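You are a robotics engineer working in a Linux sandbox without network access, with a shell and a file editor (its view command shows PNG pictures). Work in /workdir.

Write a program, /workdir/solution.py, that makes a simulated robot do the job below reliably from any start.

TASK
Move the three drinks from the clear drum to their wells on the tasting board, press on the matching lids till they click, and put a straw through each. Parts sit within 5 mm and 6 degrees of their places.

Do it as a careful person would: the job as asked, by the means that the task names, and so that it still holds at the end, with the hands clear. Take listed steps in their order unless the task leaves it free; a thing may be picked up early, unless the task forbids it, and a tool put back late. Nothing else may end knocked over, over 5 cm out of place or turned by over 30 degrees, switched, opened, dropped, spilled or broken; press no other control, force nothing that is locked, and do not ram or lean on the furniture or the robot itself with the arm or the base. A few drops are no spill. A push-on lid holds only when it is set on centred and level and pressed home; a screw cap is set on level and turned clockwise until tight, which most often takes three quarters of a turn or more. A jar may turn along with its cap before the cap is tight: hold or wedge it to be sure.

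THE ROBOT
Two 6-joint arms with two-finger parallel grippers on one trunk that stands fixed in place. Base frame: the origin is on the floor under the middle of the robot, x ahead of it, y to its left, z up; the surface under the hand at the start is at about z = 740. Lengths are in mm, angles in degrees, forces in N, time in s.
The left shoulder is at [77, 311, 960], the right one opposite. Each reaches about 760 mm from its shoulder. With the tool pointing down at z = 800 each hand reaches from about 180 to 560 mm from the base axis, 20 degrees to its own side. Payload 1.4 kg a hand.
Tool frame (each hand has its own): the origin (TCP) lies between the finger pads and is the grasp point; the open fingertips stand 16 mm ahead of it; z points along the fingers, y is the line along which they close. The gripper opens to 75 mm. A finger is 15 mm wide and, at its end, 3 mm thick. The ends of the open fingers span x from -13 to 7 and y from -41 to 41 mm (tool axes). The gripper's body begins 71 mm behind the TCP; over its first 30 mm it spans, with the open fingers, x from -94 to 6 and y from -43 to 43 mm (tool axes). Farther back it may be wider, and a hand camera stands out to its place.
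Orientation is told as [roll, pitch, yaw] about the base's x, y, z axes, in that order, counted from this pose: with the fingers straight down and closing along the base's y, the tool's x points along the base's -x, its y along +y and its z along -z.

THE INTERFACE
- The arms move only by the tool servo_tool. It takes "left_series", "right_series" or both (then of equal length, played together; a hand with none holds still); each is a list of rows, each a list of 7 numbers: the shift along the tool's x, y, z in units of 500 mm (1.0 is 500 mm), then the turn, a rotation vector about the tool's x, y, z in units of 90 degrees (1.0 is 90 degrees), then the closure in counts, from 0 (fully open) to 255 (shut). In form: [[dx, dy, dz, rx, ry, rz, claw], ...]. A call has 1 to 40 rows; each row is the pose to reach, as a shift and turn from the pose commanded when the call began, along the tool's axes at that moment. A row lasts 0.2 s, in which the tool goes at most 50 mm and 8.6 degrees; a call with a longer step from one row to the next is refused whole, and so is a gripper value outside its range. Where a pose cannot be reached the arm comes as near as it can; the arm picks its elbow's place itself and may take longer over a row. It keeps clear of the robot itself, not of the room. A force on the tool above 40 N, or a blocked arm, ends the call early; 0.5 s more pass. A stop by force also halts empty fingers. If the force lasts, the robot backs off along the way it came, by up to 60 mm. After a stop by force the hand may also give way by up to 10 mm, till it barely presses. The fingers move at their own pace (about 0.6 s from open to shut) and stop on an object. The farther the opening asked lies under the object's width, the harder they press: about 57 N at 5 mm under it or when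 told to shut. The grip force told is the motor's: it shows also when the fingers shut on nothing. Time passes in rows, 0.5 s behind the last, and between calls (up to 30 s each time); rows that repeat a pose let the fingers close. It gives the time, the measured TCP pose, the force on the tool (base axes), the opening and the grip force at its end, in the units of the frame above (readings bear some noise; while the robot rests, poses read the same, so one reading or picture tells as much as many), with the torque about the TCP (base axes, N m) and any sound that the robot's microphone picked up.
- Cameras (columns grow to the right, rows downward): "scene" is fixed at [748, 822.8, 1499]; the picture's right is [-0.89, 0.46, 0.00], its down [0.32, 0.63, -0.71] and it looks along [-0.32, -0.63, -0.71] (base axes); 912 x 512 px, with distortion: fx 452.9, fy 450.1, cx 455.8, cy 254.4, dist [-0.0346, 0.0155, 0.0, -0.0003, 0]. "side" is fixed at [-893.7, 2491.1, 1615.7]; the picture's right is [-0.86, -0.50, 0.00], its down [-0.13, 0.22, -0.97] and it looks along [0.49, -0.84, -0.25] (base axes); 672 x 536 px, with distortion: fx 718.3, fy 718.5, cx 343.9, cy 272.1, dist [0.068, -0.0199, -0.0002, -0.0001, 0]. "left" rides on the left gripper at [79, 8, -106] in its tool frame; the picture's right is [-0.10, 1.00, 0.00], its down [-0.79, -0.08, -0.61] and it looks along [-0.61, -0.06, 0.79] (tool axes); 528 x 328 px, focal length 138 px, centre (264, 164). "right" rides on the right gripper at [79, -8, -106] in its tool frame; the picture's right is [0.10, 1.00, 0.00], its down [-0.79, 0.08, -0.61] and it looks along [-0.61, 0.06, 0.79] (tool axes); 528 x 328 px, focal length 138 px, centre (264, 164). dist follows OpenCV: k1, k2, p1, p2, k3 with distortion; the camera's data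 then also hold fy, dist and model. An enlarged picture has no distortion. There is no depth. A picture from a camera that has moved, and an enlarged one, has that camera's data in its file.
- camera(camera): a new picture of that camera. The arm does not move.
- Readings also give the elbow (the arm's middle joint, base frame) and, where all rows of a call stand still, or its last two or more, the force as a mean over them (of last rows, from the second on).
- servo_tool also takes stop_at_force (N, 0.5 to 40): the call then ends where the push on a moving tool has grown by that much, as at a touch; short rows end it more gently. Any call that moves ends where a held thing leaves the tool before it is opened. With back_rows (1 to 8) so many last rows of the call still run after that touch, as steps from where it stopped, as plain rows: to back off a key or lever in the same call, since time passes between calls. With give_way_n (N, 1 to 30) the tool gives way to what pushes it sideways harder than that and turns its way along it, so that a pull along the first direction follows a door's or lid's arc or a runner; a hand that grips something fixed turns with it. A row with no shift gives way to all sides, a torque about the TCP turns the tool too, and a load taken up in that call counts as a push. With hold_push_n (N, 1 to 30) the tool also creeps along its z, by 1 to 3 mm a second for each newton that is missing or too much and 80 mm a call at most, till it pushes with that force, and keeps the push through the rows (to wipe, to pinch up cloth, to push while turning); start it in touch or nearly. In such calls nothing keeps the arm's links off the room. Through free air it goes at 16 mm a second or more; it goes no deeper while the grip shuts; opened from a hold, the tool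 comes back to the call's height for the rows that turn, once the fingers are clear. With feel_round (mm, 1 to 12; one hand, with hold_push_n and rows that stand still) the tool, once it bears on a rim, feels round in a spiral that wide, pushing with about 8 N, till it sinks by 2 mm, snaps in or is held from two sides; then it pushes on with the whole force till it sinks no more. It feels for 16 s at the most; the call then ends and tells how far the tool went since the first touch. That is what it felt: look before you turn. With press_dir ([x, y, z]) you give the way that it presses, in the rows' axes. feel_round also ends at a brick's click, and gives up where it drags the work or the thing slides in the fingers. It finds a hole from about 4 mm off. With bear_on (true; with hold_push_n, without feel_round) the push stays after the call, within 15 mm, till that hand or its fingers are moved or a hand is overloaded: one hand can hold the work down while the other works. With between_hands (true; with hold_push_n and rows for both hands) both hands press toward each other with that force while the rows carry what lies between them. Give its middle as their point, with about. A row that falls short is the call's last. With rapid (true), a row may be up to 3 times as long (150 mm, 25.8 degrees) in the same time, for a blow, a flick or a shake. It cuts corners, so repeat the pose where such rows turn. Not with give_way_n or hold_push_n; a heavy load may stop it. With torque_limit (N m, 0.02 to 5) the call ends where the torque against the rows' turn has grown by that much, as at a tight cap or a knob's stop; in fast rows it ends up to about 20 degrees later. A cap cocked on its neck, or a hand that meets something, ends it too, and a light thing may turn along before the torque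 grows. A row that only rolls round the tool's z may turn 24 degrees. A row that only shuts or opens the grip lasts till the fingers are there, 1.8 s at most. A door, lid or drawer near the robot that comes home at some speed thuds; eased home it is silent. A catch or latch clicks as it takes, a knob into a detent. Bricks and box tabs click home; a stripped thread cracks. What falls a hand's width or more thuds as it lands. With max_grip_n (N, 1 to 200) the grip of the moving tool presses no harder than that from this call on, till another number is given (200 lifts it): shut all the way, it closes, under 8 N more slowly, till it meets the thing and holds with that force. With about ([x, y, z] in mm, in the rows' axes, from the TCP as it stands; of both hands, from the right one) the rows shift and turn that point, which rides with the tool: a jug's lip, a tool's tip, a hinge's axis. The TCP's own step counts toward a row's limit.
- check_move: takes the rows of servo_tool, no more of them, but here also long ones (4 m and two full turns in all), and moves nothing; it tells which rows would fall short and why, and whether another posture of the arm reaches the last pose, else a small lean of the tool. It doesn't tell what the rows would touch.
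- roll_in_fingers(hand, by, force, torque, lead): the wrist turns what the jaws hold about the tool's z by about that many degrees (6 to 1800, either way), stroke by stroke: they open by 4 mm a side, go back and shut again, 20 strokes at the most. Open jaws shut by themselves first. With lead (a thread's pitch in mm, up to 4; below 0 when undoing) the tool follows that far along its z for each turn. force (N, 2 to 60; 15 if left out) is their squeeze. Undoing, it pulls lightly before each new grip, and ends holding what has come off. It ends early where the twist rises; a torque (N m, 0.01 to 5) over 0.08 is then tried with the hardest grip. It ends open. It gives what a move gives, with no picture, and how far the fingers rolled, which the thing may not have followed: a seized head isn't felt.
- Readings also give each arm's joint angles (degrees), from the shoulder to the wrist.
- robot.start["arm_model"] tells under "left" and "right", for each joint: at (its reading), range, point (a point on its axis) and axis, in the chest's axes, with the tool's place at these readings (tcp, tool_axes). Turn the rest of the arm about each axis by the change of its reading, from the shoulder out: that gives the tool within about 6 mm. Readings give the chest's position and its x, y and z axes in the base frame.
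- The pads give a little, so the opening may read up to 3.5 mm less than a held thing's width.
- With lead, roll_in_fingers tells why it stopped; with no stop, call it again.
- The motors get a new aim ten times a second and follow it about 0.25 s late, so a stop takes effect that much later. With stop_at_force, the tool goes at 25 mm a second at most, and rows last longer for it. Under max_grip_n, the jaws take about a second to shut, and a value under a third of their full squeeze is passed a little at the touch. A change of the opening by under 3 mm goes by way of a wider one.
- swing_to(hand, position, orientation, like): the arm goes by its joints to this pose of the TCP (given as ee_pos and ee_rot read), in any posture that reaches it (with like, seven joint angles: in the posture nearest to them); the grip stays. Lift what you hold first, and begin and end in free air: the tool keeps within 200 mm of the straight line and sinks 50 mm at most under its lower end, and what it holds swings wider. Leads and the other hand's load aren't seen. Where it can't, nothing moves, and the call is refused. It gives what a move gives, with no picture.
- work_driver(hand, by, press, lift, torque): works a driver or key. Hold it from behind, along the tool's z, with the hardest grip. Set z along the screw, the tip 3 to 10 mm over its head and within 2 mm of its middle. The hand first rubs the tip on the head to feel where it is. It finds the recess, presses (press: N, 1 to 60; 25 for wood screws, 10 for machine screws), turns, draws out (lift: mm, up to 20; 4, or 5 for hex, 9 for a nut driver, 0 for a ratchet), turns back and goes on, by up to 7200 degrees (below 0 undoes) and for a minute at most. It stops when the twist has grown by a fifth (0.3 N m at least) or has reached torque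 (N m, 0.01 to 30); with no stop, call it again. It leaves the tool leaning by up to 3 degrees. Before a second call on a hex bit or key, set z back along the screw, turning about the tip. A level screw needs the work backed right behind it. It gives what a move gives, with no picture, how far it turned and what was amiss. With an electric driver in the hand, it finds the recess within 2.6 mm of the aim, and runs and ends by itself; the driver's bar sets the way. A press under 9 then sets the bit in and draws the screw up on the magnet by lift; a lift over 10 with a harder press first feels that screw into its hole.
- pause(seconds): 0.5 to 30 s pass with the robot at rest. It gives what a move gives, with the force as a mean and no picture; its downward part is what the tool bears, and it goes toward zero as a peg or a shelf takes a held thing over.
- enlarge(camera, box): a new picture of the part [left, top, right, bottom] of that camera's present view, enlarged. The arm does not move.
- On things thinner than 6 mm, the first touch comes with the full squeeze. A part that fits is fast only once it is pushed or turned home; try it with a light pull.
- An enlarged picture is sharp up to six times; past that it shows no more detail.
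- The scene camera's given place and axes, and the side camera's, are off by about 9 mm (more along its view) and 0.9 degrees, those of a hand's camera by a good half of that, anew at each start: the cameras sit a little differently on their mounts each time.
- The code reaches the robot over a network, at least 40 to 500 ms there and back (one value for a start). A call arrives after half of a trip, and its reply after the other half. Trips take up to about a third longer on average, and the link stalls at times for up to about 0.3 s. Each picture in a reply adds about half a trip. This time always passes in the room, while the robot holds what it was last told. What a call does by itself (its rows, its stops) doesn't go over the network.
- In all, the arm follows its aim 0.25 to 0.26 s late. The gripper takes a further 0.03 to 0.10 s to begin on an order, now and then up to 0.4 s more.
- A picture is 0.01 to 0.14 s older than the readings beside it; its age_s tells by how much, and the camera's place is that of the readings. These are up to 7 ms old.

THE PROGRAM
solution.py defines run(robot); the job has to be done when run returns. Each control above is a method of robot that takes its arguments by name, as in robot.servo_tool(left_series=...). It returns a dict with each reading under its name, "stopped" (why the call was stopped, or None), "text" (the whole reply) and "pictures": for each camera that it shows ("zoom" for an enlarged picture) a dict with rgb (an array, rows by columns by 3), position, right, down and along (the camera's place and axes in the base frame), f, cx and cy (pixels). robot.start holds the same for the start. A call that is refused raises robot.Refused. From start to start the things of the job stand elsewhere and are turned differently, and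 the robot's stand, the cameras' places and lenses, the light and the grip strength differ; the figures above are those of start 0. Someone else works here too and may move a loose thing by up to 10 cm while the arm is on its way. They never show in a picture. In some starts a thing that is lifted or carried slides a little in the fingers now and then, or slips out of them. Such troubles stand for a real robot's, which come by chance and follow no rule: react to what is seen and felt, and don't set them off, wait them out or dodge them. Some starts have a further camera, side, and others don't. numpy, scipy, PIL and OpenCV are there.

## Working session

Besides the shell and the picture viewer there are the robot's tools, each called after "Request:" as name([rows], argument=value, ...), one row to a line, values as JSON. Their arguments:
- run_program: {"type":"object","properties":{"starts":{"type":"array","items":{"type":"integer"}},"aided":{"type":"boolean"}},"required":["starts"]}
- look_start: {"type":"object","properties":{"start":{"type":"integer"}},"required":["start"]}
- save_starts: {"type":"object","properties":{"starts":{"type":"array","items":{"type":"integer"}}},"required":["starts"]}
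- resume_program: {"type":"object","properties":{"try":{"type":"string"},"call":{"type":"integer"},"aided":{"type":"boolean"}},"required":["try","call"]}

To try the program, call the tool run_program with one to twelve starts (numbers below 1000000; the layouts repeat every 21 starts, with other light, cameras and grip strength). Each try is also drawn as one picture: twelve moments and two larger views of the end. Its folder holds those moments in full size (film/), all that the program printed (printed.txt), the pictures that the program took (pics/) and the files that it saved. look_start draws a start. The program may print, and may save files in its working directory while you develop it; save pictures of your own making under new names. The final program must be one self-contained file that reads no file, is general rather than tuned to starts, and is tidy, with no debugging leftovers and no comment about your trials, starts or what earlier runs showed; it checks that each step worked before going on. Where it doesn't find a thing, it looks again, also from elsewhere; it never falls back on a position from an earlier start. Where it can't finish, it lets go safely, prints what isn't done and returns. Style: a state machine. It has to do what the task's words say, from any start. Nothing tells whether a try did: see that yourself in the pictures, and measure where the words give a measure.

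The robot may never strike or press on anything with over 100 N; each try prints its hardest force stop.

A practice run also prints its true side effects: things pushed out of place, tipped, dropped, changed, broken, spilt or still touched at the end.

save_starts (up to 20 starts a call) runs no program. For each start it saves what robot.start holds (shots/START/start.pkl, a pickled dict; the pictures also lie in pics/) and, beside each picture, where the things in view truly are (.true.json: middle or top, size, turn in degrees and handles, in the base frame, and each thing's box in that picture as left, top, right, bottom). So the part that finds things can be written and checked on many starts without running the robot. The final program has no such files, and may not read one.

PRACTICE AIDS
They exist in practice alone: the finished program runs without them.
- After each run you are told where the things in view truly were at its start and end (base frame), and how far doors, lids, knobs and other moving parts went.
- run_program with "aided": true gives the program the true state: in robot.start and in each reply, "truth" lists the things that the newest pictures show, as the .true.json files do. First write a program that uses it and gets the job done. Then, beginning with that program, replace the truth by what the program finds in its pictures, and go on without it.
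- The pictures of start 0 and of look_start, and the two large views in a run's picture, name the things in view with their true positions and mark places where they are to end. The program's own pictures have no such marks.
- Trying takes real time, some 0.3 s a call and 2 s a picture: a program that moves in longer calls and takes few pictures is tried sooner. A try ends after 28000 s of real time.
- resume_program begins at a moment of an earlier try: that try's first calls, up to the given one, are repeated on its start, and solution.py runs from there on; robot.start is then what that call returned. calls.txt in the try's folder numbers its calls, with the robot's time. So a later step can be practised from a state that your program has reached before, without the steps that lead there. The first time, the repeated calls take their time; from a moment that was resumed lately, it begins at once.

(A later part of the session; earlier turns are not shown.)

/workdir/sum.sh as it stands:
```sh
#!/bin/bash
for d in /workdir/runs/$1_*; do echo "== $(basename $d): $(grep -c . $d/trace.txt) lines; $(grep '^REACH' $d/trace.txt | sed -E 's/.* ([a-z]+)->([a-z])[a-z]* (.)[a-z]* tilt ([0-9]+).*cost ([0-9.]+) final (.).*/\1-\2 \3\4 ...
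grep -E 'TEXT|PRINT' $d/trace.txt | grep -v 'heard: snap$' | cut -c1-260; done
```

```bash
cd /workdir && cat src/p5_plan.py
```

```text
# ---------------------------------------------------------------- planning

TILTS, SWINGS = np.arange(-12, 73, 6.0), np.arange(-104, 105, 13.0)
# For each loose part: how wide the fingers open for it, how far over its grip the empty hand
# waits, and how far the part rises to be clear of its place.
OPENING = {"cup": 75.0, "lid": 50.0, "straw": 28.0}
HOVER = {"cup": 45.0, "lid": 30.0, "straw": 45.0}
LIFT = {"cup": 45.0, "lid": 30.0, "straw": 60.0}
ENTRY = {"cup": 45.0, "lid": 25.0, "straw": 115.0}

# What brings a pose on the way within reach: first a little more tilt, then a pull toward the shoulder.
LEANS = np.array([pose(turn=(0, -1.5 * min(k, 7), 0)) for k in range(40)])
PULLS = 4.0 * np.maximum(np.arange(40) - 7, 0)

Move = collections.namedtuple("Move", "cost arm thing target tilt pick_yaw place_yaw final")


def grip_pose(thing, place, yaw, tilt, height=0.0):
    return tool_pose(place + thing.pivot + UP * height, yaw, tilt, GRIP_POINT[thing.kind])


def rest_pose(arm):
    return tool_pose((240, 290 * arm.side, 1050), 0, 22)


def load_balls(thing, tilt):
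    """Balls that fill a part, in the frame of the tool that holds it upright."""
    points, radius = {"cup": (np.vstack([circles((9, 12), (12, 35), (14, 58), (16, 78), count=6)]), 15),
                      "lid": (circles((25, 4), count=10), 8),
                      "straw": (grid([0], [0], range(0, 130, 12)), 6)}[thing.kind]
    return np.c_[carry(inverse(grip_pose(thing, np.zeros(3), 0, tilt)), points), np.full(len(points), radius)]


class Planner:
    """Chooses the arm, the grip and the way for a move, clear of everything on and round the table."""

    def __init__(self, scene):
        self.scene = scene

    def gaps(self, arm, tools, balls, ignored=()):
        """For each obstacle, its least distance from the balls at each tool pose."""
        scene = self.scene
        centres = np.einsum("...ij,bj->...bi", tools[..., :3, :3], balls[:, :3]) + tools[..., None, :3, 3]
        radii = balls[:, 3] + 0.02 * np.linalg.norm(balls[:, :3], axis=1)
        gaps = [centres[..., 2] - TABLE, trunk_gap(centres)]
        for thing in scene.known(*ignored):
            if not thing.holder and scene.gap(thing, tools[..., :3, 3]).min() < 260:
                gaps.append(scene.gap(thing, centres) - {"leaflet": 6, "drum": 3}.get(thing.kind, 0))
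        if scene.block.anchor is not None:
            gaps.append((WALLS - carry(inverse(scene.where(scene.block)), centres)[..., :2]).min(-1))
        for other in scene.arms:
            if other is not arm:
                local = carry(inverse(rest_pose(other)), centres)
                gaps.append(corner_gap(abs(local[..., 0] + 12) - 130, abs(local[..., 1]) - 75, local[..., 2] - 16))
        return (np.array(gaps) - radii).min(-1)

    def grips(self, arm, thing, place, rise, tilts=TILTS, careful=True):
        """The yaws to try for holding a thing at a place, and the cost of each at each tilt."""
        outward = place - LINKS[0] * (1, arm.side, 1)
        yaws = np.degrees(np.arctan2(outward[1], outward[0])) + (SWINGS if careful else np.zeros(1))
        tools = np.array([[grip_pose(thing, place, yaw, tilt) for yaw in yaws] for tilt in tilts])
        column = np.array([pose(UP * height) @ tools for height in np.linspace(0, rise + 8, 4)])
        room = joint_room(arm.solve(column)).min(0)
        cost = 0.025 * abs(tilts - 24)[:, None] + ((yaws - yaws.mean()) / 55) ** 2 + 2 * ramp(room, 14, 0) ** 2
        cost[room < 0] = np.inf
        able = np.isfinite(cost)
        if careful and able.any():
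            ignored = [thing, self.scene.cups[thing.colour]] if thing.kind == "lid" and place[2] > TABLE + 50 else [thing]
            gaps = self.gaps(arm, column[:, able], hand_balls(OPENING[thing.kind], arm.side), ignored).min(1)
            cost[able] += np.where(gaps.min(0) > 0, 5 * (ramp(gaps, 20, 0) ** 3).sum(0), np.inf)
        return yaws, cost

    def route(self, arm, start, goal, opening, thing=None, tilt=0.0, need=10):
        """Tool poses, one for a row, that lead up, across and down to the goal; None if there is no way."""
        balls = np.vstack([hand_balls(opening, arm.side), *([load_balls(thing, tilt)] if thing else [])])
        shift, turn = goal[:3, 3] - start[:3, 3], turn_of(inverse(start) @ goal)
        shoulder = LINKS[0] * (1, arm.side, 1)
        best = need, None
        for height in np.arange(min(start[2, 3], goal[2, 3]), 1090, 20):
            rises = [max(height - end[2, 3], 0) for end in (start, goal)]
            up, down = ([shifted(end, UP * z) for z in np.linspace(0, rise, 1 + int(np.ceil(rise / 18)))]
                        for end, rise in zip((start, goal), rises))
            for bow in (0, 70, 140):
                count = 3 + int(max((np.linalg.norm(shift) + bow) / 26, np.linalg.norm(turn) / 4.5))
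                shares = np.linspace(0, 1, count)[1:-1]
                shares -= 0.08 * np.sin(2 * np.pi * shares)
                across = [shifted(up[-1] @ pose(turn=k * turn), k * (down[-1] - up[-1])[:3, 3]) for k in shares]
                tools = np.array(up + across + down[::-1])
                inward = (shoulder - tools[:, :3, 3]) * (1, 1, 0)
                pulls = PULLS[:, None] + np.pad(bow * np.sin(np.pi * shares), (len(up), len(down)))
                options = tools @ LEANS[:, None]
                options[..., :3, 3] += pulls[..., None] * inward / np.linalg.norm(inward, axis=1)[:, None]
                able = joint_room(arm.solve(options)) > -1
                able[0, 0] = True
                if not able.any(0).all() or not able[0, -1]:
                    continue
                tools = options[able.argmax(0), np.arange(len(tools))]
                gaps = self.gaps(arm, tools, balls, [thing]).min(0)
                away = [np.linalg.norm((tools - end)[:, :2, 3], axis=1) for end in (start, goal)]
                excused = (gaps > gaps[0] - 3 + 0.3 * away[0]) | (gaps > gaps[-1] - 3 + 0.3 * away[1])
                excused |= (gaps > 3) & (np.minimum(*away) < 1)
                least = gaps[~excused].min(initial=99)
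                if least > 22:
                    return tools[1:]
                if least > best[0]:
                    best = least, tools[1:]
        return best[1]

    def blocked_end(self, move, source):
        """The end of a move, 0 for the pick and 1 for the place, that the arm cannot get to, or None."""
        arm, thing, kind = move.arm, move.thing, move.thing.kind
        grips = grip_pose(thing, source, move.pick_yaw, move.tilt), grip_pose(thing, move.target, move.place_yaw, move.tilt)
        ways = [self.route(arm, rest_pose(arm), shifted(grip, UP * HOVER[kind]), OPENING[kind]) for grip in grips]
        across = self.route(arm, shifted(grips[0], UP * LIFT[kind]), shifted(grips[1], UP * ENTRY[kind]), OPENING[kind], thing, move.tilt)
        if any(way is None for way in (*ways, across)):
            return int(ways[1] is None)
        ways = [[*way[np.linspace(0, len(way) - 1, 11, dtype=int)]] for way in (*ways, across)]
        ends = [[shifted(grip, (-6, 0, -8)), grip] for grip in grips]
        tools = np.array(ways[0] + ends[0] + ways[2] + ends[1] + ways[1][::-1])
        reached = arm.reached(tools)
        return None if reached == len(tools) else int(reached > len(tools) / 2)

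    def direct(self, thing, source, target, final):
        """The best move that takes a thing from one place to another in one grip."""
        arms = self.scene.arms
        picks, pick_cost = map(np.array, zip(*(self.grips(arm, thing, source, LIFT[thing.kind]) for arm in arms)))
        places, place_cost = map(np.array, zip(*(self.grips(arm, thing, target, ENTRY[thing.kind]) for arm in arms)))
        for _ in range(30):
            cost = pick_cost[..., None] + place_cost[..., None, :]
            side, tilt, *swings = np.unravel_index(cost.argmin(), cost.shape)
            if not np.isfinite(cost.min()):
                break
            move = Move(cost.min(), arms[side], thing, target, TILTS[tilt], picks[side, swings[0]], places[side, swings[1]], final)
            end = self.blocked_end(move, source)
            if end is None:
                return move
            (pick_cost, place_cost)[end][side, tilt, swings[end]] = np.inf
        return None

    def free_places(self, thing):
        """Places where a thing may be set down for a while, with the room that each has round it."""
        scene = self.scene
        block = scene.where(scene.block)
        if thing.kind == "straw":
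            places = carry(block, BLOCK_HOLES)
            room = np.min([scene.gap(straw, places + 20 * UP) for straw in scene.straws if straw is not thing], axis=0)
            return places[room > 20], room[room > 20] + 100
        places = carry(block, grid(np.arange(-780, 250, 25), np.arange(-140, 200, 25), [0]))
        room = np.min([scene.gap(other, places + height * UP) for other in scene.known(thing) for height in (4, 80)], axis=0)
        return places[room > 45], room[room > 45]

    def plan(self, thing, target):
        """The next move of a thing toward its target: straight there, or to a place where it can be gripped anew."""
        source = self.scene.where(thing)[:3, 3]
        best = self.direct(thing, source, target, True)
        if best and best.cost < 8:
            return best

        def ease(place):
            return np.array([self.grips(arm, thing, place, ENTRY[thing.kind], careful=False)[1] for arm in self.scene.arms])
        ends = ease(source), ease(target)
        places, room = self.free_places(thing)
        costs = np.array([sum((end + middle).min() for end in ends) for middle in map(ease, places)]) + 4 * ramp(room, 90, 45)
        costs[np.linalg.norm(places - source, axis=1) < 30] = np.inf
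        for _ in range(8):
            if not np.isfinite(costs).any():
                break
            place = places[costs.argmin()]
            costs[np.linalg.norm(places - place, axis=1) < 40] = np.inf
            first = self.direct(thing, source, place, False)
            second = first and self.direct(thing, place, target, True)
            if second and (best is None or first.cost + second.cost + 3 < best.cost):
                best = first._replace(cost=first.cost + second.cost + 3)
        return best

    def onward(self, move, target=None):
        """The move for a thing that is in the hand already: to a target if it can be, or else to a free place."""
        arm, thing = move.arm, move.thing
        places, room = self.free_places(thing)
        order = np.argsort(np.linalg.norm(places - arm.tool()[:3, 3], axis=1) - 3 * np.minimum(room, 90))
        for place in [target] * (target is not None) + list(places[order[:60]]):
            yaws, cost = self.grips(arm, thing, place, ENTRY[thing.kind], np.array([move.tilt]))
            goal = grip_pose(thing, place, yaws[cost.argmin()], move.tilt, ENTRY[thing.kind])
            if np.isfinite(cost.min()) and self.route(arm, arm.tool(), goal, arm.opening, thing, move.tilt, 4) is not None:
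                return move._replace(target=place, place_yaw=yaws[cost.argmin()], final=place is target)
        raise Trouble(f"there is no place to set the {thing.name} down")
```

```bash
cd /workdir && cat src/p4_scene.py
```

```text
# ---------------------------------------------------------------- the scene

def frame_of(place, right, down, along):
    left, _, back = np.linalg.svd(np.array([right, down, along]).T)
    out = pose(place)
    out[:3, :3] = left @ back
    return out


class Camera:
    """A camera in the room or on a hand, with the estimate of how it truly sits."""

    def __init__(self, robot, name, belief, arm=None):
        picture = robot.start["pictures"][name]
        self.name, self.belief, self.arm = name, belief, arm
        self.white = white_of(picture["rgb"])
        self.size = np.array(picture["rgb"].shape[1::-1], float)
        self.focal, self.centre = picture["f"], np.array([picture["cx"], picture["cy"]])
        self.mount = frame_of(*(picture[key] for key in ("position", "right", "down", "along")))
        if arm:
            self.mount = inverse(arm.links[-1]) @ self.mount
        self.keys = [self, *(arm.keys if arm else [])]
        belief.reset(self, [5, 5, 10, 0.5, 0.5, 0.5] if arm else [9, 9, 16, 0.8, 0.8, 0.8])

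    def stance(self):
        """A function that gives, from the belief's mean, the true pose of the camera as it stands now."""
        tool = self.arm.stance() if self.arm else lambda mean: np.eye(4)
        return lambda mean=None: tool(mean) @ self.mount @ self.belief.pose(self, mean)

    def box_round(self, points):
        """The part of the picture that holds these points of the world."""
        seen = carry(inverse(self.stance()()), points).reshape(-1, 3)
        spots = np.clip(seen[:, :2] / np.maximum(seen[:, 2:], 20) * self.focal + self.centre, 0, self.size)
        half = self.size / 2 * np.clip(((np.ptp(spots, axis=0) + 18) / self.size).max(), 1 / 6, 1)
        middle = np.clip((spots.min(0) + spots.max(0)) / 2, half, self.size - half)
        return np.r_[middle - half, middle + half].round().tolist()


class Scene:
    """Finds the things on the table and keeps track of them, of the arms and of the cameras."""

    def __init__(self, robot):
        self.robot, self.belief = robot, Belief()
        self.arms = [Arm(robot, name, self.belief) for name in SIDES]
        self.cameras = {arm: Camera(robot, arm.name, self.belief, arm) for arm in self.arms}
        self.overhead = Camera(robot, "scene", self.belief)
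        self.board, self.block, self.leaflet, self.drum = (Thing(kind, kind) for kind in ("board", "block", "leaflet", "drum"))
        self.cups = {colour: Thing("cup", DRINKS[colour] + " cup", colour) for colour in COLOURS}
        self.lids = {colour: Thing("lid", colour + " lid", colour) for colour in COLOURS}
        self.straws = [Thing("straw", "straw") for _ in BLOCK_HOLES]
        plainest = ("green", "red", "orange")
        self.things = [self.board, self.block, *map(self.lids.get, plainest), self.leaflet, self.drum,
                       *map(self.cups.get, plainest), *self.straws]
        self.fingers = {arm: Thing("fingers", "fingers") for arm in self.arms}
        for arm, fingers in self.fingers.items():
            self.put(fingers, arm.tool(), np.zeros(6), holder=arm)

    def put(self, thing, place, spread, holder=None, base=None):
        thing.holder, thing.base = holder, base
        thing.anchor = inverse(self.ground(thing)) @ place
        self.belief.reset(thing, spread)

    def ground(self, thing, mean=None):
        """The frame in which the thing's pose is kept."""
        if thing.holder:
            return thing.holder.stance()(mean)
        return self.where(thing.base, mean) if thing.base else np.eye(4)

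    def where(self, thing, mean=None):
        change = pose(thing.pivot) @ self.belief.pose(thing, mean) @ pose(-thing.pivot)
        return self.ground(thing, mean) @ thing.anchor @ change

    def known(self, *but):
        return [thing for thing in self.things if thing.anchor is not None and thing not in but]

    def gap(self, thing, points):
        return GAPS[thing.kind](carry(inverse(self.where(thing)), points))

    def view(self, camera, points=None, picture=None):
        """A view of the camera, enlarged on some points if they are given."""
        if picture is None:
            box = [0, 0, *camera.size.tolist()] if points is None else camera.box_round(points)
            picture = self.robot.enlarge(camera=camera.name, box=box)["pictures"]["zoom"]
        balls = []
        for arm in self.arms:
            local = hand_balls(arm.opening, arm.side)
            if arm is camera.arm:
                local = local[:-4]
            else:
                ends = carry(inverse(arm.links[-1]), arm.links[:5, :3, 3])
                local = np.vstack([local, np.c_[np.linspace(ends[:-1], ends[1:], 6).reshape(-1, 3), np.full(24, 45)]])
            balls.append((arm.stance(), local))
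        return View(camera, picture, balls)

    def in_sight(self, view, thing, points):
        """Which points of a thing are hidden neither by the robot nor by another thing."""
        rays = view.stance()[:3, 3] - points
        lengths = np.linalg.norm(rays, axis=1, keepdims=True)
        rays /= lengths
        free = np.ones(len(points), bool)
        margin = 1.0 if thing.holder and view.camera.arm else 2.5
        for tool, balls in view.balls if thing.kind != "fingers" else []:
            offsets = carry(tool(), balls[:, :3]) - points[:, None]
            along = np.clip(np.einsum("pbk,pk->pb", offsets, rays), 0, lengths)
            free &= (np.linalg.norm(offsets - along[..., None] * rays[:, None], axis=-1) > balls[:, 3] + margin).all(1)
        along = np.minimum(np.linspace(1.4, 15.5, 60) ** 2, lengths)
        steps = points[:, None] + rays[:, None] * along[..., None]
        for other in self.known(thing, self.drum):
            free &= (self.gap(other, steps) > np.minimum(along / 4 - 0.5, 1.5)).all(1)
        return free

    def relation(self, view, thing):
        """The thing's pose in the view's camera as a function of the belief, and the blocks it rests on."""
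        keys = [*thing.stack(), *view.camera.keys, *(thing.holder.keys if thing.holder else [])]
        return (lambda mean: inverse(view.stance(mean)) @ self.where(thing, mean)), keys

    def doubt(self, relation, keys):
        """The standard deviation, across the line of sight, of a place that a camera sees."""
        place = relation(self.belief.mean)[:3, 3]
        slopes = self.belief.slopes(relation, self.belief.mean, keys)
        moves = np.cross(slopes[:3].T + np.cross(slopes[3:].T, place), place / np.linalg.norm(place))
        return np.sqrt(np.linalg.eigvalsh(moves.T @ self.belief.cov @ moves)[-1])

    def outline(self, view, thing, mean):
        """The part of a thing's outline that a view shows, or None where that is too little to go by."""
        place = self.where(thing, mean)
        out = Outline(view, thing, inverse(view.stance(mean)) @ place)
        out.keep(view.shows(out.spots(), 4) & (out.points[:, 2] > -6.5))
        out.keep(self.in_sight(view, thing, carry(view.stance() @ out.seen_as, out.points)))
        count, scale = {"board": (45, 0.25), "straw": (18, 0.55)}.get(thing.kind, (28, 0.25))
        return out if len(out.points) >= count and out.scale >= scale else None

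    def match(self, view, thing):
        """A rough match: its score, the mean of the belief for it, the outline there and the shift that it needs."""
        key, entry, ticks = thing, 0, [0]
        reach, step = np.clip(3 * self.doubt(*self.relation(view, thing)) + 2, 4, 50), 2.3
        if thing.kind == "fingers":
            key, entry, step = view.camera, 2, 1.2
            ticks = np.arange(-36, 37, 3)
        elif thing.holder and view.camera.arm:
            entry, reach, ticks = 4, 9, np.arange(-16, 17, 4)
        slot = self.belief.slots[key][entry]
        spread = 3.6 * np.sqrt(self.belief.cov[slot, slot]) + 1
        matches = []
        for tick in ticks:
            mean = self.belief.mean + tick * (np.arange(len(self.belief.mean)) == slot)
            outline = abs(tick) <= spread and self.outline(view, thing, mean)
            if outline:
                sight = carry(outline.seen_as, outline.points).mean(0)
                shifts = level_offsets(reach, step) @ np.linalg.svd(sight[None])[2][::-1]
                scores = outline.scores(shifts, step) * (1 - 0.3 * ((shifts ** 2).sum(1) / reach ** 2 + (tick / spread) ** 2))
                matches.append((scores.max(), mean, outline, shifts[scores.argmax()]))
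        return max(matches, key=lambda match: match[0], default=None)

    def fit(self, view, thing):
        """Fits the thing's outline in a view. Tells whether it is there, or None where the view cannot tell."""
        match = self.match(view, thing)
        if match is None:
            return None
        score, mean, outline, shift = match
        if score < 0.12:
            return False
        relation, keys = self.relation(view, thing)
        noise = np.hypot(0.3, 0.12 * outline.scale)
        for span in (4, 2, 1.5):
            edges, found = outline.edges(shift, max(2, span * outline.scale))
            slopes = self.belief.slopes(relation, mean, keys)
            for softness in (20 if span == 4 else 4, 3, 1.5):
                seen = carry(relation(mean), outline.points)
                misses = ((edges - view.project(seen)) * outline.normals).sum(1)
                pulls = np.c_[outline.normals, -(outline.normals * seen[:, :2]).sum(1) / seen[:, 2]] * view.focal / seen[:, 2:]
                rows = np.c_[pulls, np.cross(seen, pulls)]
                weights = found / (1 + (misses / noise / softness) ** 2) / noise ** 2 / 6
                # Blur moves all edges outward or inward alike, so that much of the misses tells little.
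                weighted = (rows - weights @ rows / (weights.sum() + 0.25 ** -2)).T * weights
                information = weighted @ rows
                evidence = weighted @ misses + information @ slopes @ (mean - self.belief.mean)
                mean, cov, surprise = self.belief.updated(slopes, information, evidence)
            outline, shift = self.outline(view, thing, mean) or outline, np.zeros(3)
        share = np.mean(found & (abs(misses) < 3 * noise))
        self.note(view, thing, outline, edges, found & (abs(misses) < 3 * noise), score, share, surprise)  #DEV
        if share < (0.72 if thing.kind == "fingers" else np.interp(outline.scale, (1, 2), (0.55, 0.38))) or surprise > 45:
            return False
        self.belief.mean, self.belief.cov = mean, cov
        return True

    def discover(self, thing, views, near=None):
        """Seeks a thing all over the table, or near a place, and takes it as found if the views agree."""
        origin, size = (np.array([130, -720, TABLE]), (200, 380)) if near is None else (np.r_[near[:2] - 140, TABLE], (70, 70))
        places = origin + CELL * grid(range(size[0]), range(size[1]), [0]).reshape(*size, 3)
        others = [other for other in self.known() if thing not in other.stack()]
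        taken = [(carry(self.where(other), points), hue) for other in others for points, hue in other.parts]
        turns = TURNS.get(thing.kind, [0])
        total = np.zeros((len(turns), *size), np.float32)
        for view in views:
            middle = pose(places.mean((0, 1)))
            blur = 2 * self.doubt(lambda mean: inverse(view.stance(mean)) @ middle, view.camera.keys)
            disc = cv2.getStructuringElement(cv2.MORPH_ELLIPSE, (2 * int(min(blur, 36) / CELL) + 3,) * 2)
            votes = view.votes(thing, origin + UP * (7 if thing.kind == "cup" else 0), size, turns, taken)
            total += np.array([cv2.dilate(layer, disc) ** 2 + 0.2 * layer ** 2 for layer in votes])
        for other in others:
            if other is not self.drum and thing is not self.drum and not other.holder:
                total *= self.gap(other, places + 5 * UP) > 12
        before = thing.anchor, thing.holder, thing.base, self.belief.copy()
        for _ in range(4):
            turn, *cell = np.unravel_index(total.argmax(), total.shape)
            place = places[tuple(cell)]
            self.note_peak(thing, place, turns[turn], total.max())  #DEV
            if total.max() < 0.1:
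                break
            if self.confirm(thing, pose(place, UP * turns[turn]), views, total.max()):
                return True
            thing.anchor, thing.holder, thing.base = before[:3]
            self.belief.restore(before[3])
            total *= np.linalg.norm(places - place, axis=-1) > 35
        return False

    def confirm(self, thing, place, views, votes):
        """Sets a thing down at a place in the belief and tells whether the views bear that out."""
        if thing is self.drum:
            place[:3, :3] = (self.where(self.block) @ pose(turn=90 * UP))[:3, :3]
        if not thing.parts:
            self.put(thing, place, np.zeros(6))
            return votes > 0.3
        if thing.kind in GRIP_HEIGHT and self.drum.anchor is not None and self.gap(self.drum, place[:3, 3] + 5 * UP) < 0:
            place = shifted(place, UP * DRUM_FLOOR)
        self.put(thing, place, [10, 10, 0.3, 0.1, 0.1, 4 if thing.kind in TURNS else 0])
        seen = []
        for view in views:
            self.loosen(view.camera)
            seen.append(self.fit(view, thing))
        self.note_seen(thing, seen)  #DEV
        return seen.count(True) >= max(1 + (len(views) > 3 and votes < 1.2), seen.count(False))

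    def complete(self, views):
        """Seeks in the views all that is not known, and tells whether nothing is missing."""
        for view in views if self.known() else []:
            self.loosen(view.camera)
            self.track(view, [thing for thing in self.known() if thing.parts and not thing.base])
        for thing in self.things:
            if thing.anchor is None and thing.kind != "straw" and self.discover(thing, views) and thing is self.block:
                for straw, hole in zip(self.straws, BLOCK_HOLES):
                    self.put(straw, self.where(thing) @ pose(hole), [1.5, 1.5, 0.3, 0.6, 0.6, 0], base=thing)
        return len(self.known()) == len(self.things)

    def loosen(self, camera):
        """Makes room for what differs from one picture of a camera to another."""
        if camera.arm:
            self.belief.fade(camera.arm.keys[-1], 0, WANDER)
        else:
            self.belief.fade(camera, 1, [0.3, 0.3, 0.3, 0.01, 0.01, 0.01])

    def calibrate(self, arm):
        """Finds from the fingertips how the camera sits on the hand, and tells whether that worked."""
        fingers = self.fingers[arm]
        fingers.parts = [(fingertip(arm.opening, side), "grey") for side in (-1, 1)]
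        tips = np.vstack([points for points, _ in fingers.parts])
        self.belief.reset(fingers, [0.15] * 3 + [0.3] * 3)
        return self.fit(self.view(self.cameras[arm], carry(arm.tool(), tips * 1.4)), fingers)

    def extent(self, things):
        return np.vstack([carry(self.where(thing), points[::3]) for thing in things for points, _ in thing.parts])

    def look(self, camera, things):
        """Fits things, and what they rest on, in a new picture of them, and tells for each whether it is there."""
        stacked = {part for thing in things for part in thing.stack()}
        order = sorted(filter(stacked.__contains__, self.things), key=lambda thing: (bool(thing.holder), len(thing.stack())))
        return self.track(self.view(camera, self.extent(things)), order)

    def track(self, view, things):
        if not view.camera.arm:
            self.loosen(view.camera)
        for thing in things:
            self.belief.fade(thing, 1, [0.15, 0.15, 0.3, 0.3, 0.3, 0] if thing.holder else [0.15, 0.15, 0, 0, 0, 0])
        seen = {thing: self.fit(view, thing) for thing in things}
        standing = [seen[thing] for thing in things if not thing.holder]
        if view.camera.arm and standing.count(False) > max(1, standing.count(True)):
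            self.belief.fade(view.camera.arm.keys[-1], 1, 5 * WANDER)
            seen.update({thing: self.fit(view, thing) for thing in things if not seen[thing]})
        return seen

    def review(self, arm):
        """Looks over the table and finds again what is not in its place. Returns the things that have moved."""
        things = [thing for thing in self.known() if thing.parts and not (thing.holder or thing.base)]
        views = [self.view(self.cameras[arm]), self.view(self.overhead, self.extent(things) + circles((100, 0), count=4)[:, None])]
        seen = [self.track(view, things) for view in views]
        if not all(any(result[thing] for result in seen) for thing in things):
            views += [self.view(camera) for camera in self.cameras.values() if camera.arm is not arm]
            seen.append(self.track(views[-1], things))
        moved = []
        for thing in things:
            results = [result[thing] for result in seen]
            before = self.where(thing)
            if False in results and True not in results and self.discover(thing, views, before[:3, 3]):
                change = inverse(before) @ self.where(thing)
                if np.linalg.norm(change[:3, 3]) > 8 or thing.kind in TURNS and abs(turn_of(change)[2]) > 5:
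                    moved.append(thing)
        return moved
```

```bash
cd /workdir && cat src/p2_view.py dev/trace.py
```

```text
# ---------------------------------------------------------------- pictures

CELL = 4.0


def white_of(rgb):
    """The colour of the light surfaces that fill most of a wide picture."""
    pixels = rgb[::3, ::3].reshape(-1, 3).astype(np.float32)
    high = pixels.max(1)
    pale = pixels[(pixels.min(1) > 0.55 * high) & (high < 250) & (high > 70)]
    if len(pale) < 100:
        return np.full(3, 200, np.float32)
    return np.median(pale[pale.sum(1) >= np.percentile(pale.sum(1), 60)], axis=0)


def sample(image, spots):
    """The image's values at picture coordinates of any shape."""
    x = np.clip(spots[..., 0] - 0.5, 0, image.shape[1] - 1.001)
    y = np.clip(spots[..., 1] - 0.5, 0, image.shape[0] - 1.001)
    i, j = y.astype(int), x.astype(int)
    a, b = (y - i, x - j) if image.ndim == 2 else ((y - i)[..., None], (x - j)[..., None])
    return ((1 - a) * ((1 - b) * image[i, j] + b * image[i, j + 1])
            + a * ((1 - b) * image[i + 1, j] + b * image[i + 1, j + 1]))


class View:
    """One picture, with a map for each hue that tells how well each pixel fits it."""

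    def __init__(self, camera, picture, balls):
        self.camera, self.stance, self.balls = camera, camera.stance(), balls
        self.focal, self.centre = picture["f"], np.array([picture["cx"], picture["cy"]])
        self.rgb = np.asarray(picture["rgb"], np.float32) / camera.white
        self.light = self.rgb ** 1.8
        self.size = np.array(self.rgb.shape[1::-1])
        hue, saturation, value = cv2.split(cv2.cvtColor(cv2.GaussianBlur(self.rgb, (0, 0), 0.7), cv2.COLOR_RGB2HSV))
        hue = (hue + 90) % 360 - 90
        coloured = ramp(saturation * value, 0.04, 0.09)
        wood = ramp(saturation, 0.25, 0.42) * ramp(abs(hue - 35), 21, 14) * ramp(saturation * value, 0.08, 0.16)
        self.maps = {
            "red": ramp(saturation, 0.18, 0.42) * ramp(abs(hue), 22, 14) * coloured,
            "green": ramp(saturation, 0.12, 0.35) * ramp(abs(hue - 125), 62, 42) * coloured,
            "orange": wood * (0.35 + 0.65 * ramp(saturation, 0.58, 0.92) * ramp(value, 0.35, 0.55)),
            "amber": wood * saturation ** 4,
            "wood": wood,
            "black": ramp(np.sqrt(value), 0.67, 0.28),
            "grey": ramp(value, 0.75, 0.4),
        }

    def project(self, points):
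        """Picture coordinates of points given in the camera's frame."""
        return points[..., :2] / np.maximum(points[..., 2:], 1) * self.focal + self.centre

    def shows(self, spots, margin=2):
        return np.all((spots > margin) & (spots < self.size - margin), axis=-1)

    def votes(self, thing, origin, size, turns, taken):
        """How well the thing's marks fit on a grid of places that begins at origin, for each turn."""
        back = inverse(self.stance())
        lens = np.array([(self.focal, 0, self.centre[0] - 0.5), (0, self.focal, self.centre[1] - 0.5), (0, 0, 1)])
        out = np.zeros((len(turns), *size), np.float32)
        for points, hue, weight in thing.marks:
            image = self.maps[hue].copy()
            for corners, other in taken:
                corners = carry(back, corners)
                if (other == hue or {other, hue} == {"wood", "orange"}) and corners[:, 2].min() > 20:
                    cv2.fillConvexPoly(image, cv2.convexHull(self.project(corners).astype(np.int32)), 0)
            image *= weight / len(points)
            for layer, turn in zip(out, turns):
                for point in carry(back, carry(pose(origin, UP * turn), points)):
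                    warp = lens @ np.c_[back[:3, 1] * CELL, back[:3, 0] * CELL, point]
                    layer += cv2.warpPerspective(image, warp, size[::-1], flags=cv2.INTER_LINEAR | cv2.WARP_INVERSE_MAP)
        return np.maximum(out, 0)


class Outline:
    """Points on the edges that a thing shows in a view, with their outward normals."""

    def __init__(self, view, thing, seen_as):
        self.view, self.seen_as = view, seen_as
        shape = (1, CUP_SQUASH if thing.kind == "cup" and thing.holder else 1, 1)
        pieces = [piece for piece in (self._piece(points * shape, hue) for points, hue in thing.parts) if piece]
        self.points, self.normals, self.hues = np.zeros((0, 3)), np.zeros((0, 2)), np.zeros(0, "U8")
        for points, normals, hue, hull in pieces:
            spots = view.project(carry(seen_as, points))
            keep = np.ones(len(points), bool)
            for _, _, other_hue, other in pieces:
                if other is not hull and other_hue == hue:
                    keep &= [cv2.pointPolygonTest(other, tuple(spot), True) < -1.5 for spot in spots.tolist()]
            self._add(points[keep], normals[keep], hue)
        if thing.kind == "cup" and pieces:
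            self._add(*self._brim(circles(SLEEVE[1], count=72) * shape), "amber" if thing.colour == "orange" else thing.colour)
        self.scale = view.focal / max(np.median(carry(seen_as, self.points)[:, 2]), 40) if pieces else 1.0

    def _add(self, points, normals, hue):
        self.points, self.normals = np.vstack([self.points, points]), np.vstack([self.normals, normals])
        self.hues = np.r_[self.hues, np.full(len(points), hue)]

    def _brim(self, points):
        """The near upper edge of a cup's sleeve, which tells how the cup leans."""
        rays = inverse(self.seen_as)[:3, 3] - points
        points = points[(rays * points)[:, :2].sum(1) > 0.35 * SLEEVE[1][0] * np.linalg.norm(rays, axis=1)]
        runs = np.subtract(*(self.view.project(carry(self.seen_as @ pose(turn=UP * turn), points)) for turn in (1, -1)))
        return points, np.c_[runs[:, 1], -runs[:, 0]] / (np.linalg.norm(runs, axis=1)[:, None] + 1e-9)

    def _piece(self, points, hue, count=90):
        points = points[carry(self.seen_as, points)[:, 2] > 20]
        if len(points) < 4:
            return None
        spots = self.view.project(carry(self.seen_as, points)).astype(np.float32)
        order = cv2.convexHull(spots, returnPoints=False)[:, 0]
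        corners, hull = points[order], spots[order]
        sides, runs = np.roll(corners, -1, 0) - corners, np.roll(hull, -1, 0) - hull
        ends = np.r_[0, np.cumsum(np.linalg.norm(sides, axis=1) ** 0.75)]
        along = np.interp((np.arange(count) + 0.5) / count * ends[-1], ends, np.arange(len(ends)))
        side = along.astype(int)
        normals = np.c_[runs[side, 1], -runs[side, 0]] / (np.linalg.norm(runs[side], axis=1)[:, None] + 1e-9)
        return corners[side] + sides[side] * (along - side)[:, None], normals, hue, hull

    def keep(self, which):
        self.points, self.normals, self.hues = self.points[which], self.normals[which], self.hues[which]

    def spots(self, shifts=np.zeros(3)):
        """Where the points lie in the picture, after each of the shifts along the camera's axes."""
        return self.view.project(carry(self.seen_as, self.points) + shifts[..., None, :])

    def _fits(self, spots):
        """How well the pixels at spots (..., point, 2) fit their points' hues."""
        out = np.zeros(spots.shape[:-1])
        for hue in set(self.hues):
            out[..., self.hues == hue] = sample(self.view.maps[hue], spots[..., self.hues == hue, :])
        return out

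    def scores(self, shifts, width):
        """For each shift, how clearly the thing's hue lies inside the outline and not outside."""
        if not len(self.points):
            return np.zeros(len(shifts))
        spots, step = self.spots(shifts), self.normals * max(width * self.scale, 1.3)
        return ((self._fits(spots - step) - self._fits(spots + step)) * self.view.shows(spots)).mean(-1)

    def edges(self, shift, span):
        """The edge found near each point, within span pixels, and whether there is one."""
        steps = np.arange(-span - 3, span + 3.1, 0.25)
        rows = np.arange(len(self.points))
        lines = self.spots(shift) + steps[:, None, None] * self.normals
        fall = -4 * gaussian_filter1d(self._fits(lines), 3, axis=0, order=1, mode="nearest")
        rough = np.argmax(fall * np.maximum(1 - 0.6 * (steps / span) ** 2, 0)[:, None], axis=0)
        colours = sample(self.view.light, lines) @ np.array([[0.3, 0.3, 0.1], [0.59, -0.3, 0.1], [0.11, 0, -0.2]])
        change = colours[np.minimum(rough + 6, len(steps) - 1), rows] - colours[np.maximum(rough - 6, 0), rows]
        slope = (gaussian_filter1d(colours, 2.5, axis=0, order=1, mode="nearest") * change).sum(-1)
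        slope *= abs(steps[:, None] - steps[rough]) <= 2.25
        weight = np.maximum(slope - 0.7 * slope.max(0), 0) + 1e-12
        found = self.spots(shift) + self.normals * (steps @ weight / weight.sum(0))[:, None]
        return found, (fall[rough, rows] > 0.05) & self.view.shows(found, 3)


# ---------------------------------------------------------------- estimation

class Belief:
    """A joint Gaussian over named blocks of numbers: poses of things, errors of arms and cameras."""

    def __init__(self):
        self.mean, self.cov, self.slots = np.zeros(0), np.zeros((0, 0)), {}

    def reset(self, key, spread):
        if key not in self.slots:
            self.slots[key] = len(self.mean) + np.arange(len(spread))
            self.mean, self.cov = np.pad(self.mean, (0, len(spread))), np.pad(self.cov, (0, len(spread)))
        self.fade(key, 0, spread)

    def fade(self, key, keep, spread):
        """Keeps a share of what is known about a block and adds fresh doubt."""
        slot = self.slots[key]
        self.mean[slot] *= keep
        self.cov[slot] *= keep
        self.cov[:, slot] *= keep
        self.cov[slot, slot] += np.square(spread)

    def copy(self):
        return self.mean.copy(), self.cov.copy(), dict(self.slots)

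    def restore(self, saved):
        self.mean, self.cov, self.slots = (part.copy() for part in saved)

    def get(self, key, mean=None):
        return (self.mean if mean is None else mean)[self.slots[key]]

    def pose(self, key, mean=None):
        values = self.get(key, mean)
        return pose(values[:3], values[3:])

    def slopes(self, function, mean, keys):
        """How the pose that function gives moves, as a twist in its outer frame, with these blocks."""
        back, out = inverse(function(mean)), np.zeros((6, len(mean)))
        for k in np.unique(np.concatenate([self.slots[key] for key in keys])):
            nudged = mean.copy()
            nudged[k] += 0.01
            step = function(nudged) @ back
            out[:, k] = np.r_[step[:3, 3], step[2, 1], step[0, 2], step[1, 0]] / 0.01
        return out

    def updated(self, slopes, information, evidence):
        """Mean, covariance and surprise after a measurement of a twist, given in information form."""
        cross = self.cov @ slopes.T
        gain = np.linalg.inv(np.eye(6) + information @ slopes @ cross)
        pull = gain @ evidence
        cov = self.cov - cross @ gain @ information @ cross.T
        return self.mean + cross @ pull, (cov + cov.T) / 2, float(pull @ slopes @ cross @ pull)


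# ---- development tracing
import pickle as _pickle, time as _time, traceback as _tb
def run(robot):
    np.set_printoptions(precision=1,suppress=True,linewidth=220)
    out=open('trace.txt','w');N=[0];last={'truth':None,'t':0};notes=[];REC=[]
    def log(*a): print(*a,file=out,flush=True)
    class Rec:
        start=robot.start;Refused=robot.Refused
        def __getattr__(s,k):
            def f(**kw):
                r=getattr(robot,k)(**kw);N[0]+=1;last['t']=r.get('t',last['t'])
                if k=='enlarge': last['truth']=r.get('truth')
                q=dict(r)
                if r.get('pictures'): q['pictures']={c:dict(p,rgb=cv2.imencode('.png',p['rgb'])[1]) for c,p in r['pictures'].items()}
                REC.append((k,kw,q))
                if k=='servo_tool':
                    extra=[l for l in r['text'].split('\n') if not l.startswith(('t:','left','right','chest','truth'))]
                    if extra: log('   TEXT',N[0],' / '.join(extra)[:400])
                return r
            return f
    job=Job(Rec());S=job.scene
    def true_of(t):
        T=last['truth'] or [];w=S.where(t)
        c=[x for x in T if x['name'].replace('taster ','').replace('tasting ','').replace('black steel ','')==t.name]
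        if not c: return None
        m=carry(w,UP*{'cup':43,'lid':10,'straw':70,'board':15}[t.kind]);x=min(c,key=lambda x:np.linalg.norm(x['centre']-m))
        return f"err{m-x['centre']} tilt {lean_of(w):.1f}/{x.get('tilt')}"
    FITS={}
    def note(s,v,t,o,E,inl,sc,sh,su):
        notes.append((t,sc,sh,su,len(E)));FITS.setdefault(v.n,[]).append((t.name,E,inl,sc,sh,su,o.spots()))
    Scene.note=note
    _vi=View.__init__
    def vi(s,*a): _vi(s,*a);s.n=N[0]
    View.__init__=vi
    Scene.note_peak=lambda s,t,p,turn,v:log('   peak',t.name,p,turn,round(float(v),1))
    Scene.note_seen=lambda s,t,seen:log('     seen',seen)
    def chk(s,t,d,l): log('CHECK',t.name,d,round(l,1))
    Job.note_check=chk
    def trb(s):
        if s.move and s.move.thing.anchor is not None:
            S.view(S.overhead,S.extent([s.move.thing])+circles((100,-50),count=4)[:,None]);S.view(S.cameras[s.move.arm]);log('   trouble pics',N[0]-1,N[0])
    Job.note_trouble=trb
    def wrap_(cls,name,after=None,before=None):
        f=getattr(cls,name)
        def g(s,*a,**k):
            if before: before(s,*a,**k)
            r=f(s,*a,**k)
            if after: after(s,r,*a,**k)
            return r
        g.__name__=name;setattr(cls,name,g)
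    def tracked(s,r,v,things):
        n={x[0]:x for x in notes};notes.clear();wide=len(things)>4 or S.block in things and S.board in things
        log(f'  {N[0]} look {v.camera.name}:',' | '.join(f"{t.name} {r[t]}"+(' %.2f %.2f %.0f n%d'%n[t][1:] if t in n else '')+('' if wide else ' '+(true_of(t) or '')) for t in things if not wide or r[t] is False),f'({list(r.values()).count(True)} ok)' if wide else '')
    wrap_(Scene,'track',tracked,lambda *a:notes.clear())
    def rel(a):
        m=job.move
        if not m or m.arm is not a or m.thing.anchor is None: return ''
        if m.thing.holder: return f'part-target {job.offset()} lean {lean_of(S.where(m.thing)):.1f}'
        return f'grip-part {carry(a.tool(),GRIP_POINT[m.thing.kind])-carry(S.where(m.thing),m.thing.pivot)}'
    for nm in('poise','lower','reset_aim','glide','press','grip'):
        wrap_(Arm,nm,lambda a,r,*x,nm=nm,**k:log(f'  {N[0]} {nm}',x[0] if nm in('press','grip') else r if nm=='poise' else '',rel(a),'w',a.opening))
    wrap_(Job,'travel',lambda j,r,a,*x,**k:log(f'  {N[0]} travel',a.name,a.tool()[:3,3],rel(a),'w',a.opening))
    for nm in list(vars(Job))[list(vars(Job)).index('survey'):]:
        if callable(getattr(Job,nm)) and not nm.startswith(('_','note')):
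            wrap_(Job,nm,None,lambda j,nm=nm:log(f"{nm.upper()} call {N[0]} t {last['t']}",f'{j.move.thing.name}->{j.colour} {j.move.arm.name} tilt {j.move.tilt} yaws {j.move.pick_yaw:.0f} {j.move.place_yaw:.0f} cost {j.move.cost:.1f} final {j.move.final}' if nm=='reach' else ''))
    import builtins
    def pr(*a,**k):
        builtins.print(*a,**k)
        if 'file' not in k: builtins.print('PRINT',*a,file=out,flush=True)
    globals()['print']=pr
    try: job.run()
    finally: _pickle.dump((robot.start,REC),open('rec.pkl','wb'));_pickle.dump(FITS,open('fits.pkl','wb'))
```

```bash
cd /workdir && ./sum.sh 024 && cat dev/pic.py dev/ed.py
```

```text
== 024_start0: 572 lines; cr l24 0.0|co l24 2.6|cg l24 0.0|lo l24 1.3|lg l24 1.3|lr r42 8.2*|lr l24 1.1|sr l36 0.6|so l42 0.9|sg l48 1.2|
PRINT enter: the left hand does not settle
PRINT enter: the left hand does not settle
PRINT Done: three drinks in their wells, with lids and straws.
== 024_start10: 463 lines; cr l6 2.1|co l18 1.0|cg l24 0.3|lr r24 1.7|lo r24 1.3|lg r0 3.0|sr l24 0.1|so r24 0.0|sg r24 0.0|
PRINT Done: three drinks in their wells, with lids and straws.
== 024_start3: 740 lines; cg r30 0.3|co r30 0.3|cr l72 7.1*|cr r18 0.5|lg r30 2.3|lo r12 2.5|lr r48 3.9|sg r42 1.0|so r24 0.1|so r24 0.0|
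PRINT enter: the green lid has not found its way in
PRINT enter: the straw has not found its way in
PRINT enter: the right hand does not settle
PRINT bring: there is no clear way for the right hand
PRINT enter: the straw has not found its way in
PRINT bring: there is no clear way for the right hand
PRINT bring: there is no clear way for the right hand
PRINT bring: there is no clear way for the right hand
PRINT sink: the right hand does not settle
PRINT enter: the straw has not found its way in
PRINT enter: the straw has not found its way in
PRINT check: the straw does not sit as it should
PRINT Not done: the cola drink's straw.
== 024_start6: 466 lines; cr l30 0.3|co l24 0.1|cg l24 0.2|lr r48 7.2|lo l24 1.3|lg r24 1.2|sr l48 1.2|so r36 0.6|sg r24 0.0|
PRINT Done: three drinks in their wells, with lids and straws.
== 024_start7: 461 lines; cg l24 0.1|cr l24 0.0|co l12 1.8|lg r24 1.7|lr r30 1.8|lo r24 1.3|sg r24 0.0|sr l36 0.6|so r30 0.3|
PRINT Done: three drinks in their wells, with lids and straws.
"""pic.py RUN:call,call RUN:call ... : raw pictures of calls"""
import os,sys,pickle,cv2,numpy as np
from PIL import Image
ims=[];W=680;G=1
for a in sys.argv[1:]:
    if a[0]=='w':W=int(a[1:]);continue
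    if a[0]=='g':G=float(a[1:]);continue
    r,c=a.split(':');st,REC=pickle.load(open(f'/workdir/runs/{r}/rec.pkl','rb'))
    F=pickle.load(open(f'/workdir/runs/{r}/fits.pkl','rb')) if os.path.exists(f'/workdir/runs/{r}/fits.pkl') else {}
    for n in c.split(','):
        im=cv2.imdecode(REC[int(n)-1][2]['pictures']['zoom']['rgb'],1);im=(255*(im/255)**G).astype(np.uint8);k=W/im.shape[1];im=cv2.resize(im,None,fx=W/im.shape[1],fy=W/im.shape[1],interpolation=cv2.INTER_CUBIC);cv2.putText(im,r[4:]+':'+n,(5,20),0,.6,(255,255,0),2);ims.append(im)
        for nm,E,inl,sc,sh,su,sp in F.get(int(n),[]):
            for p,q,g in zip(E,sp if len(sp)==len(E) else E,inl):cv2.circle(im,tuple(((p if g else q)*k).astype(int).tolist()),1,(0,0,255) if g else (255,0,255),-1)
            cv2.putText(im,f'{sc:.2f} {sh:.2f} {su:.0f}',tuple((E.min(0)*k).astype(int).tolist()),0,.45,(0,120,255),1)
cols=min(len(ims),1400//W);h=max(i.shape[0] for i in ims);ims=[np.pad(i,((0,h-i.shape[0]),(0,W-i.shape[1]),(0,0))) for i in ims];ims+=[ims[0]*0]*(-len(ims)%cols)
Image.fromarray(np.vstack([np.hstack(ims[i:i+cols]) for i in range(0,len(ims),cols)])).save('/workdir/pics/a.png')
def sub(f,*pairs):
    f='/workdir/src/'+f;s=open(f).read()
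    for a,b in pairs:
        assert s.count(a)==1,(f,a,s.count(a));s=s.replace(a,b)
    open(f,'w').write(s)
def cut(f,a,b,new):
    f='/workdir/src/'+f;s=open(f).read();i=s.index(a);j=s.index(b,i+1) if b else len(s)
    open(f,'w').write(s[:i]+new+s[j:])
```

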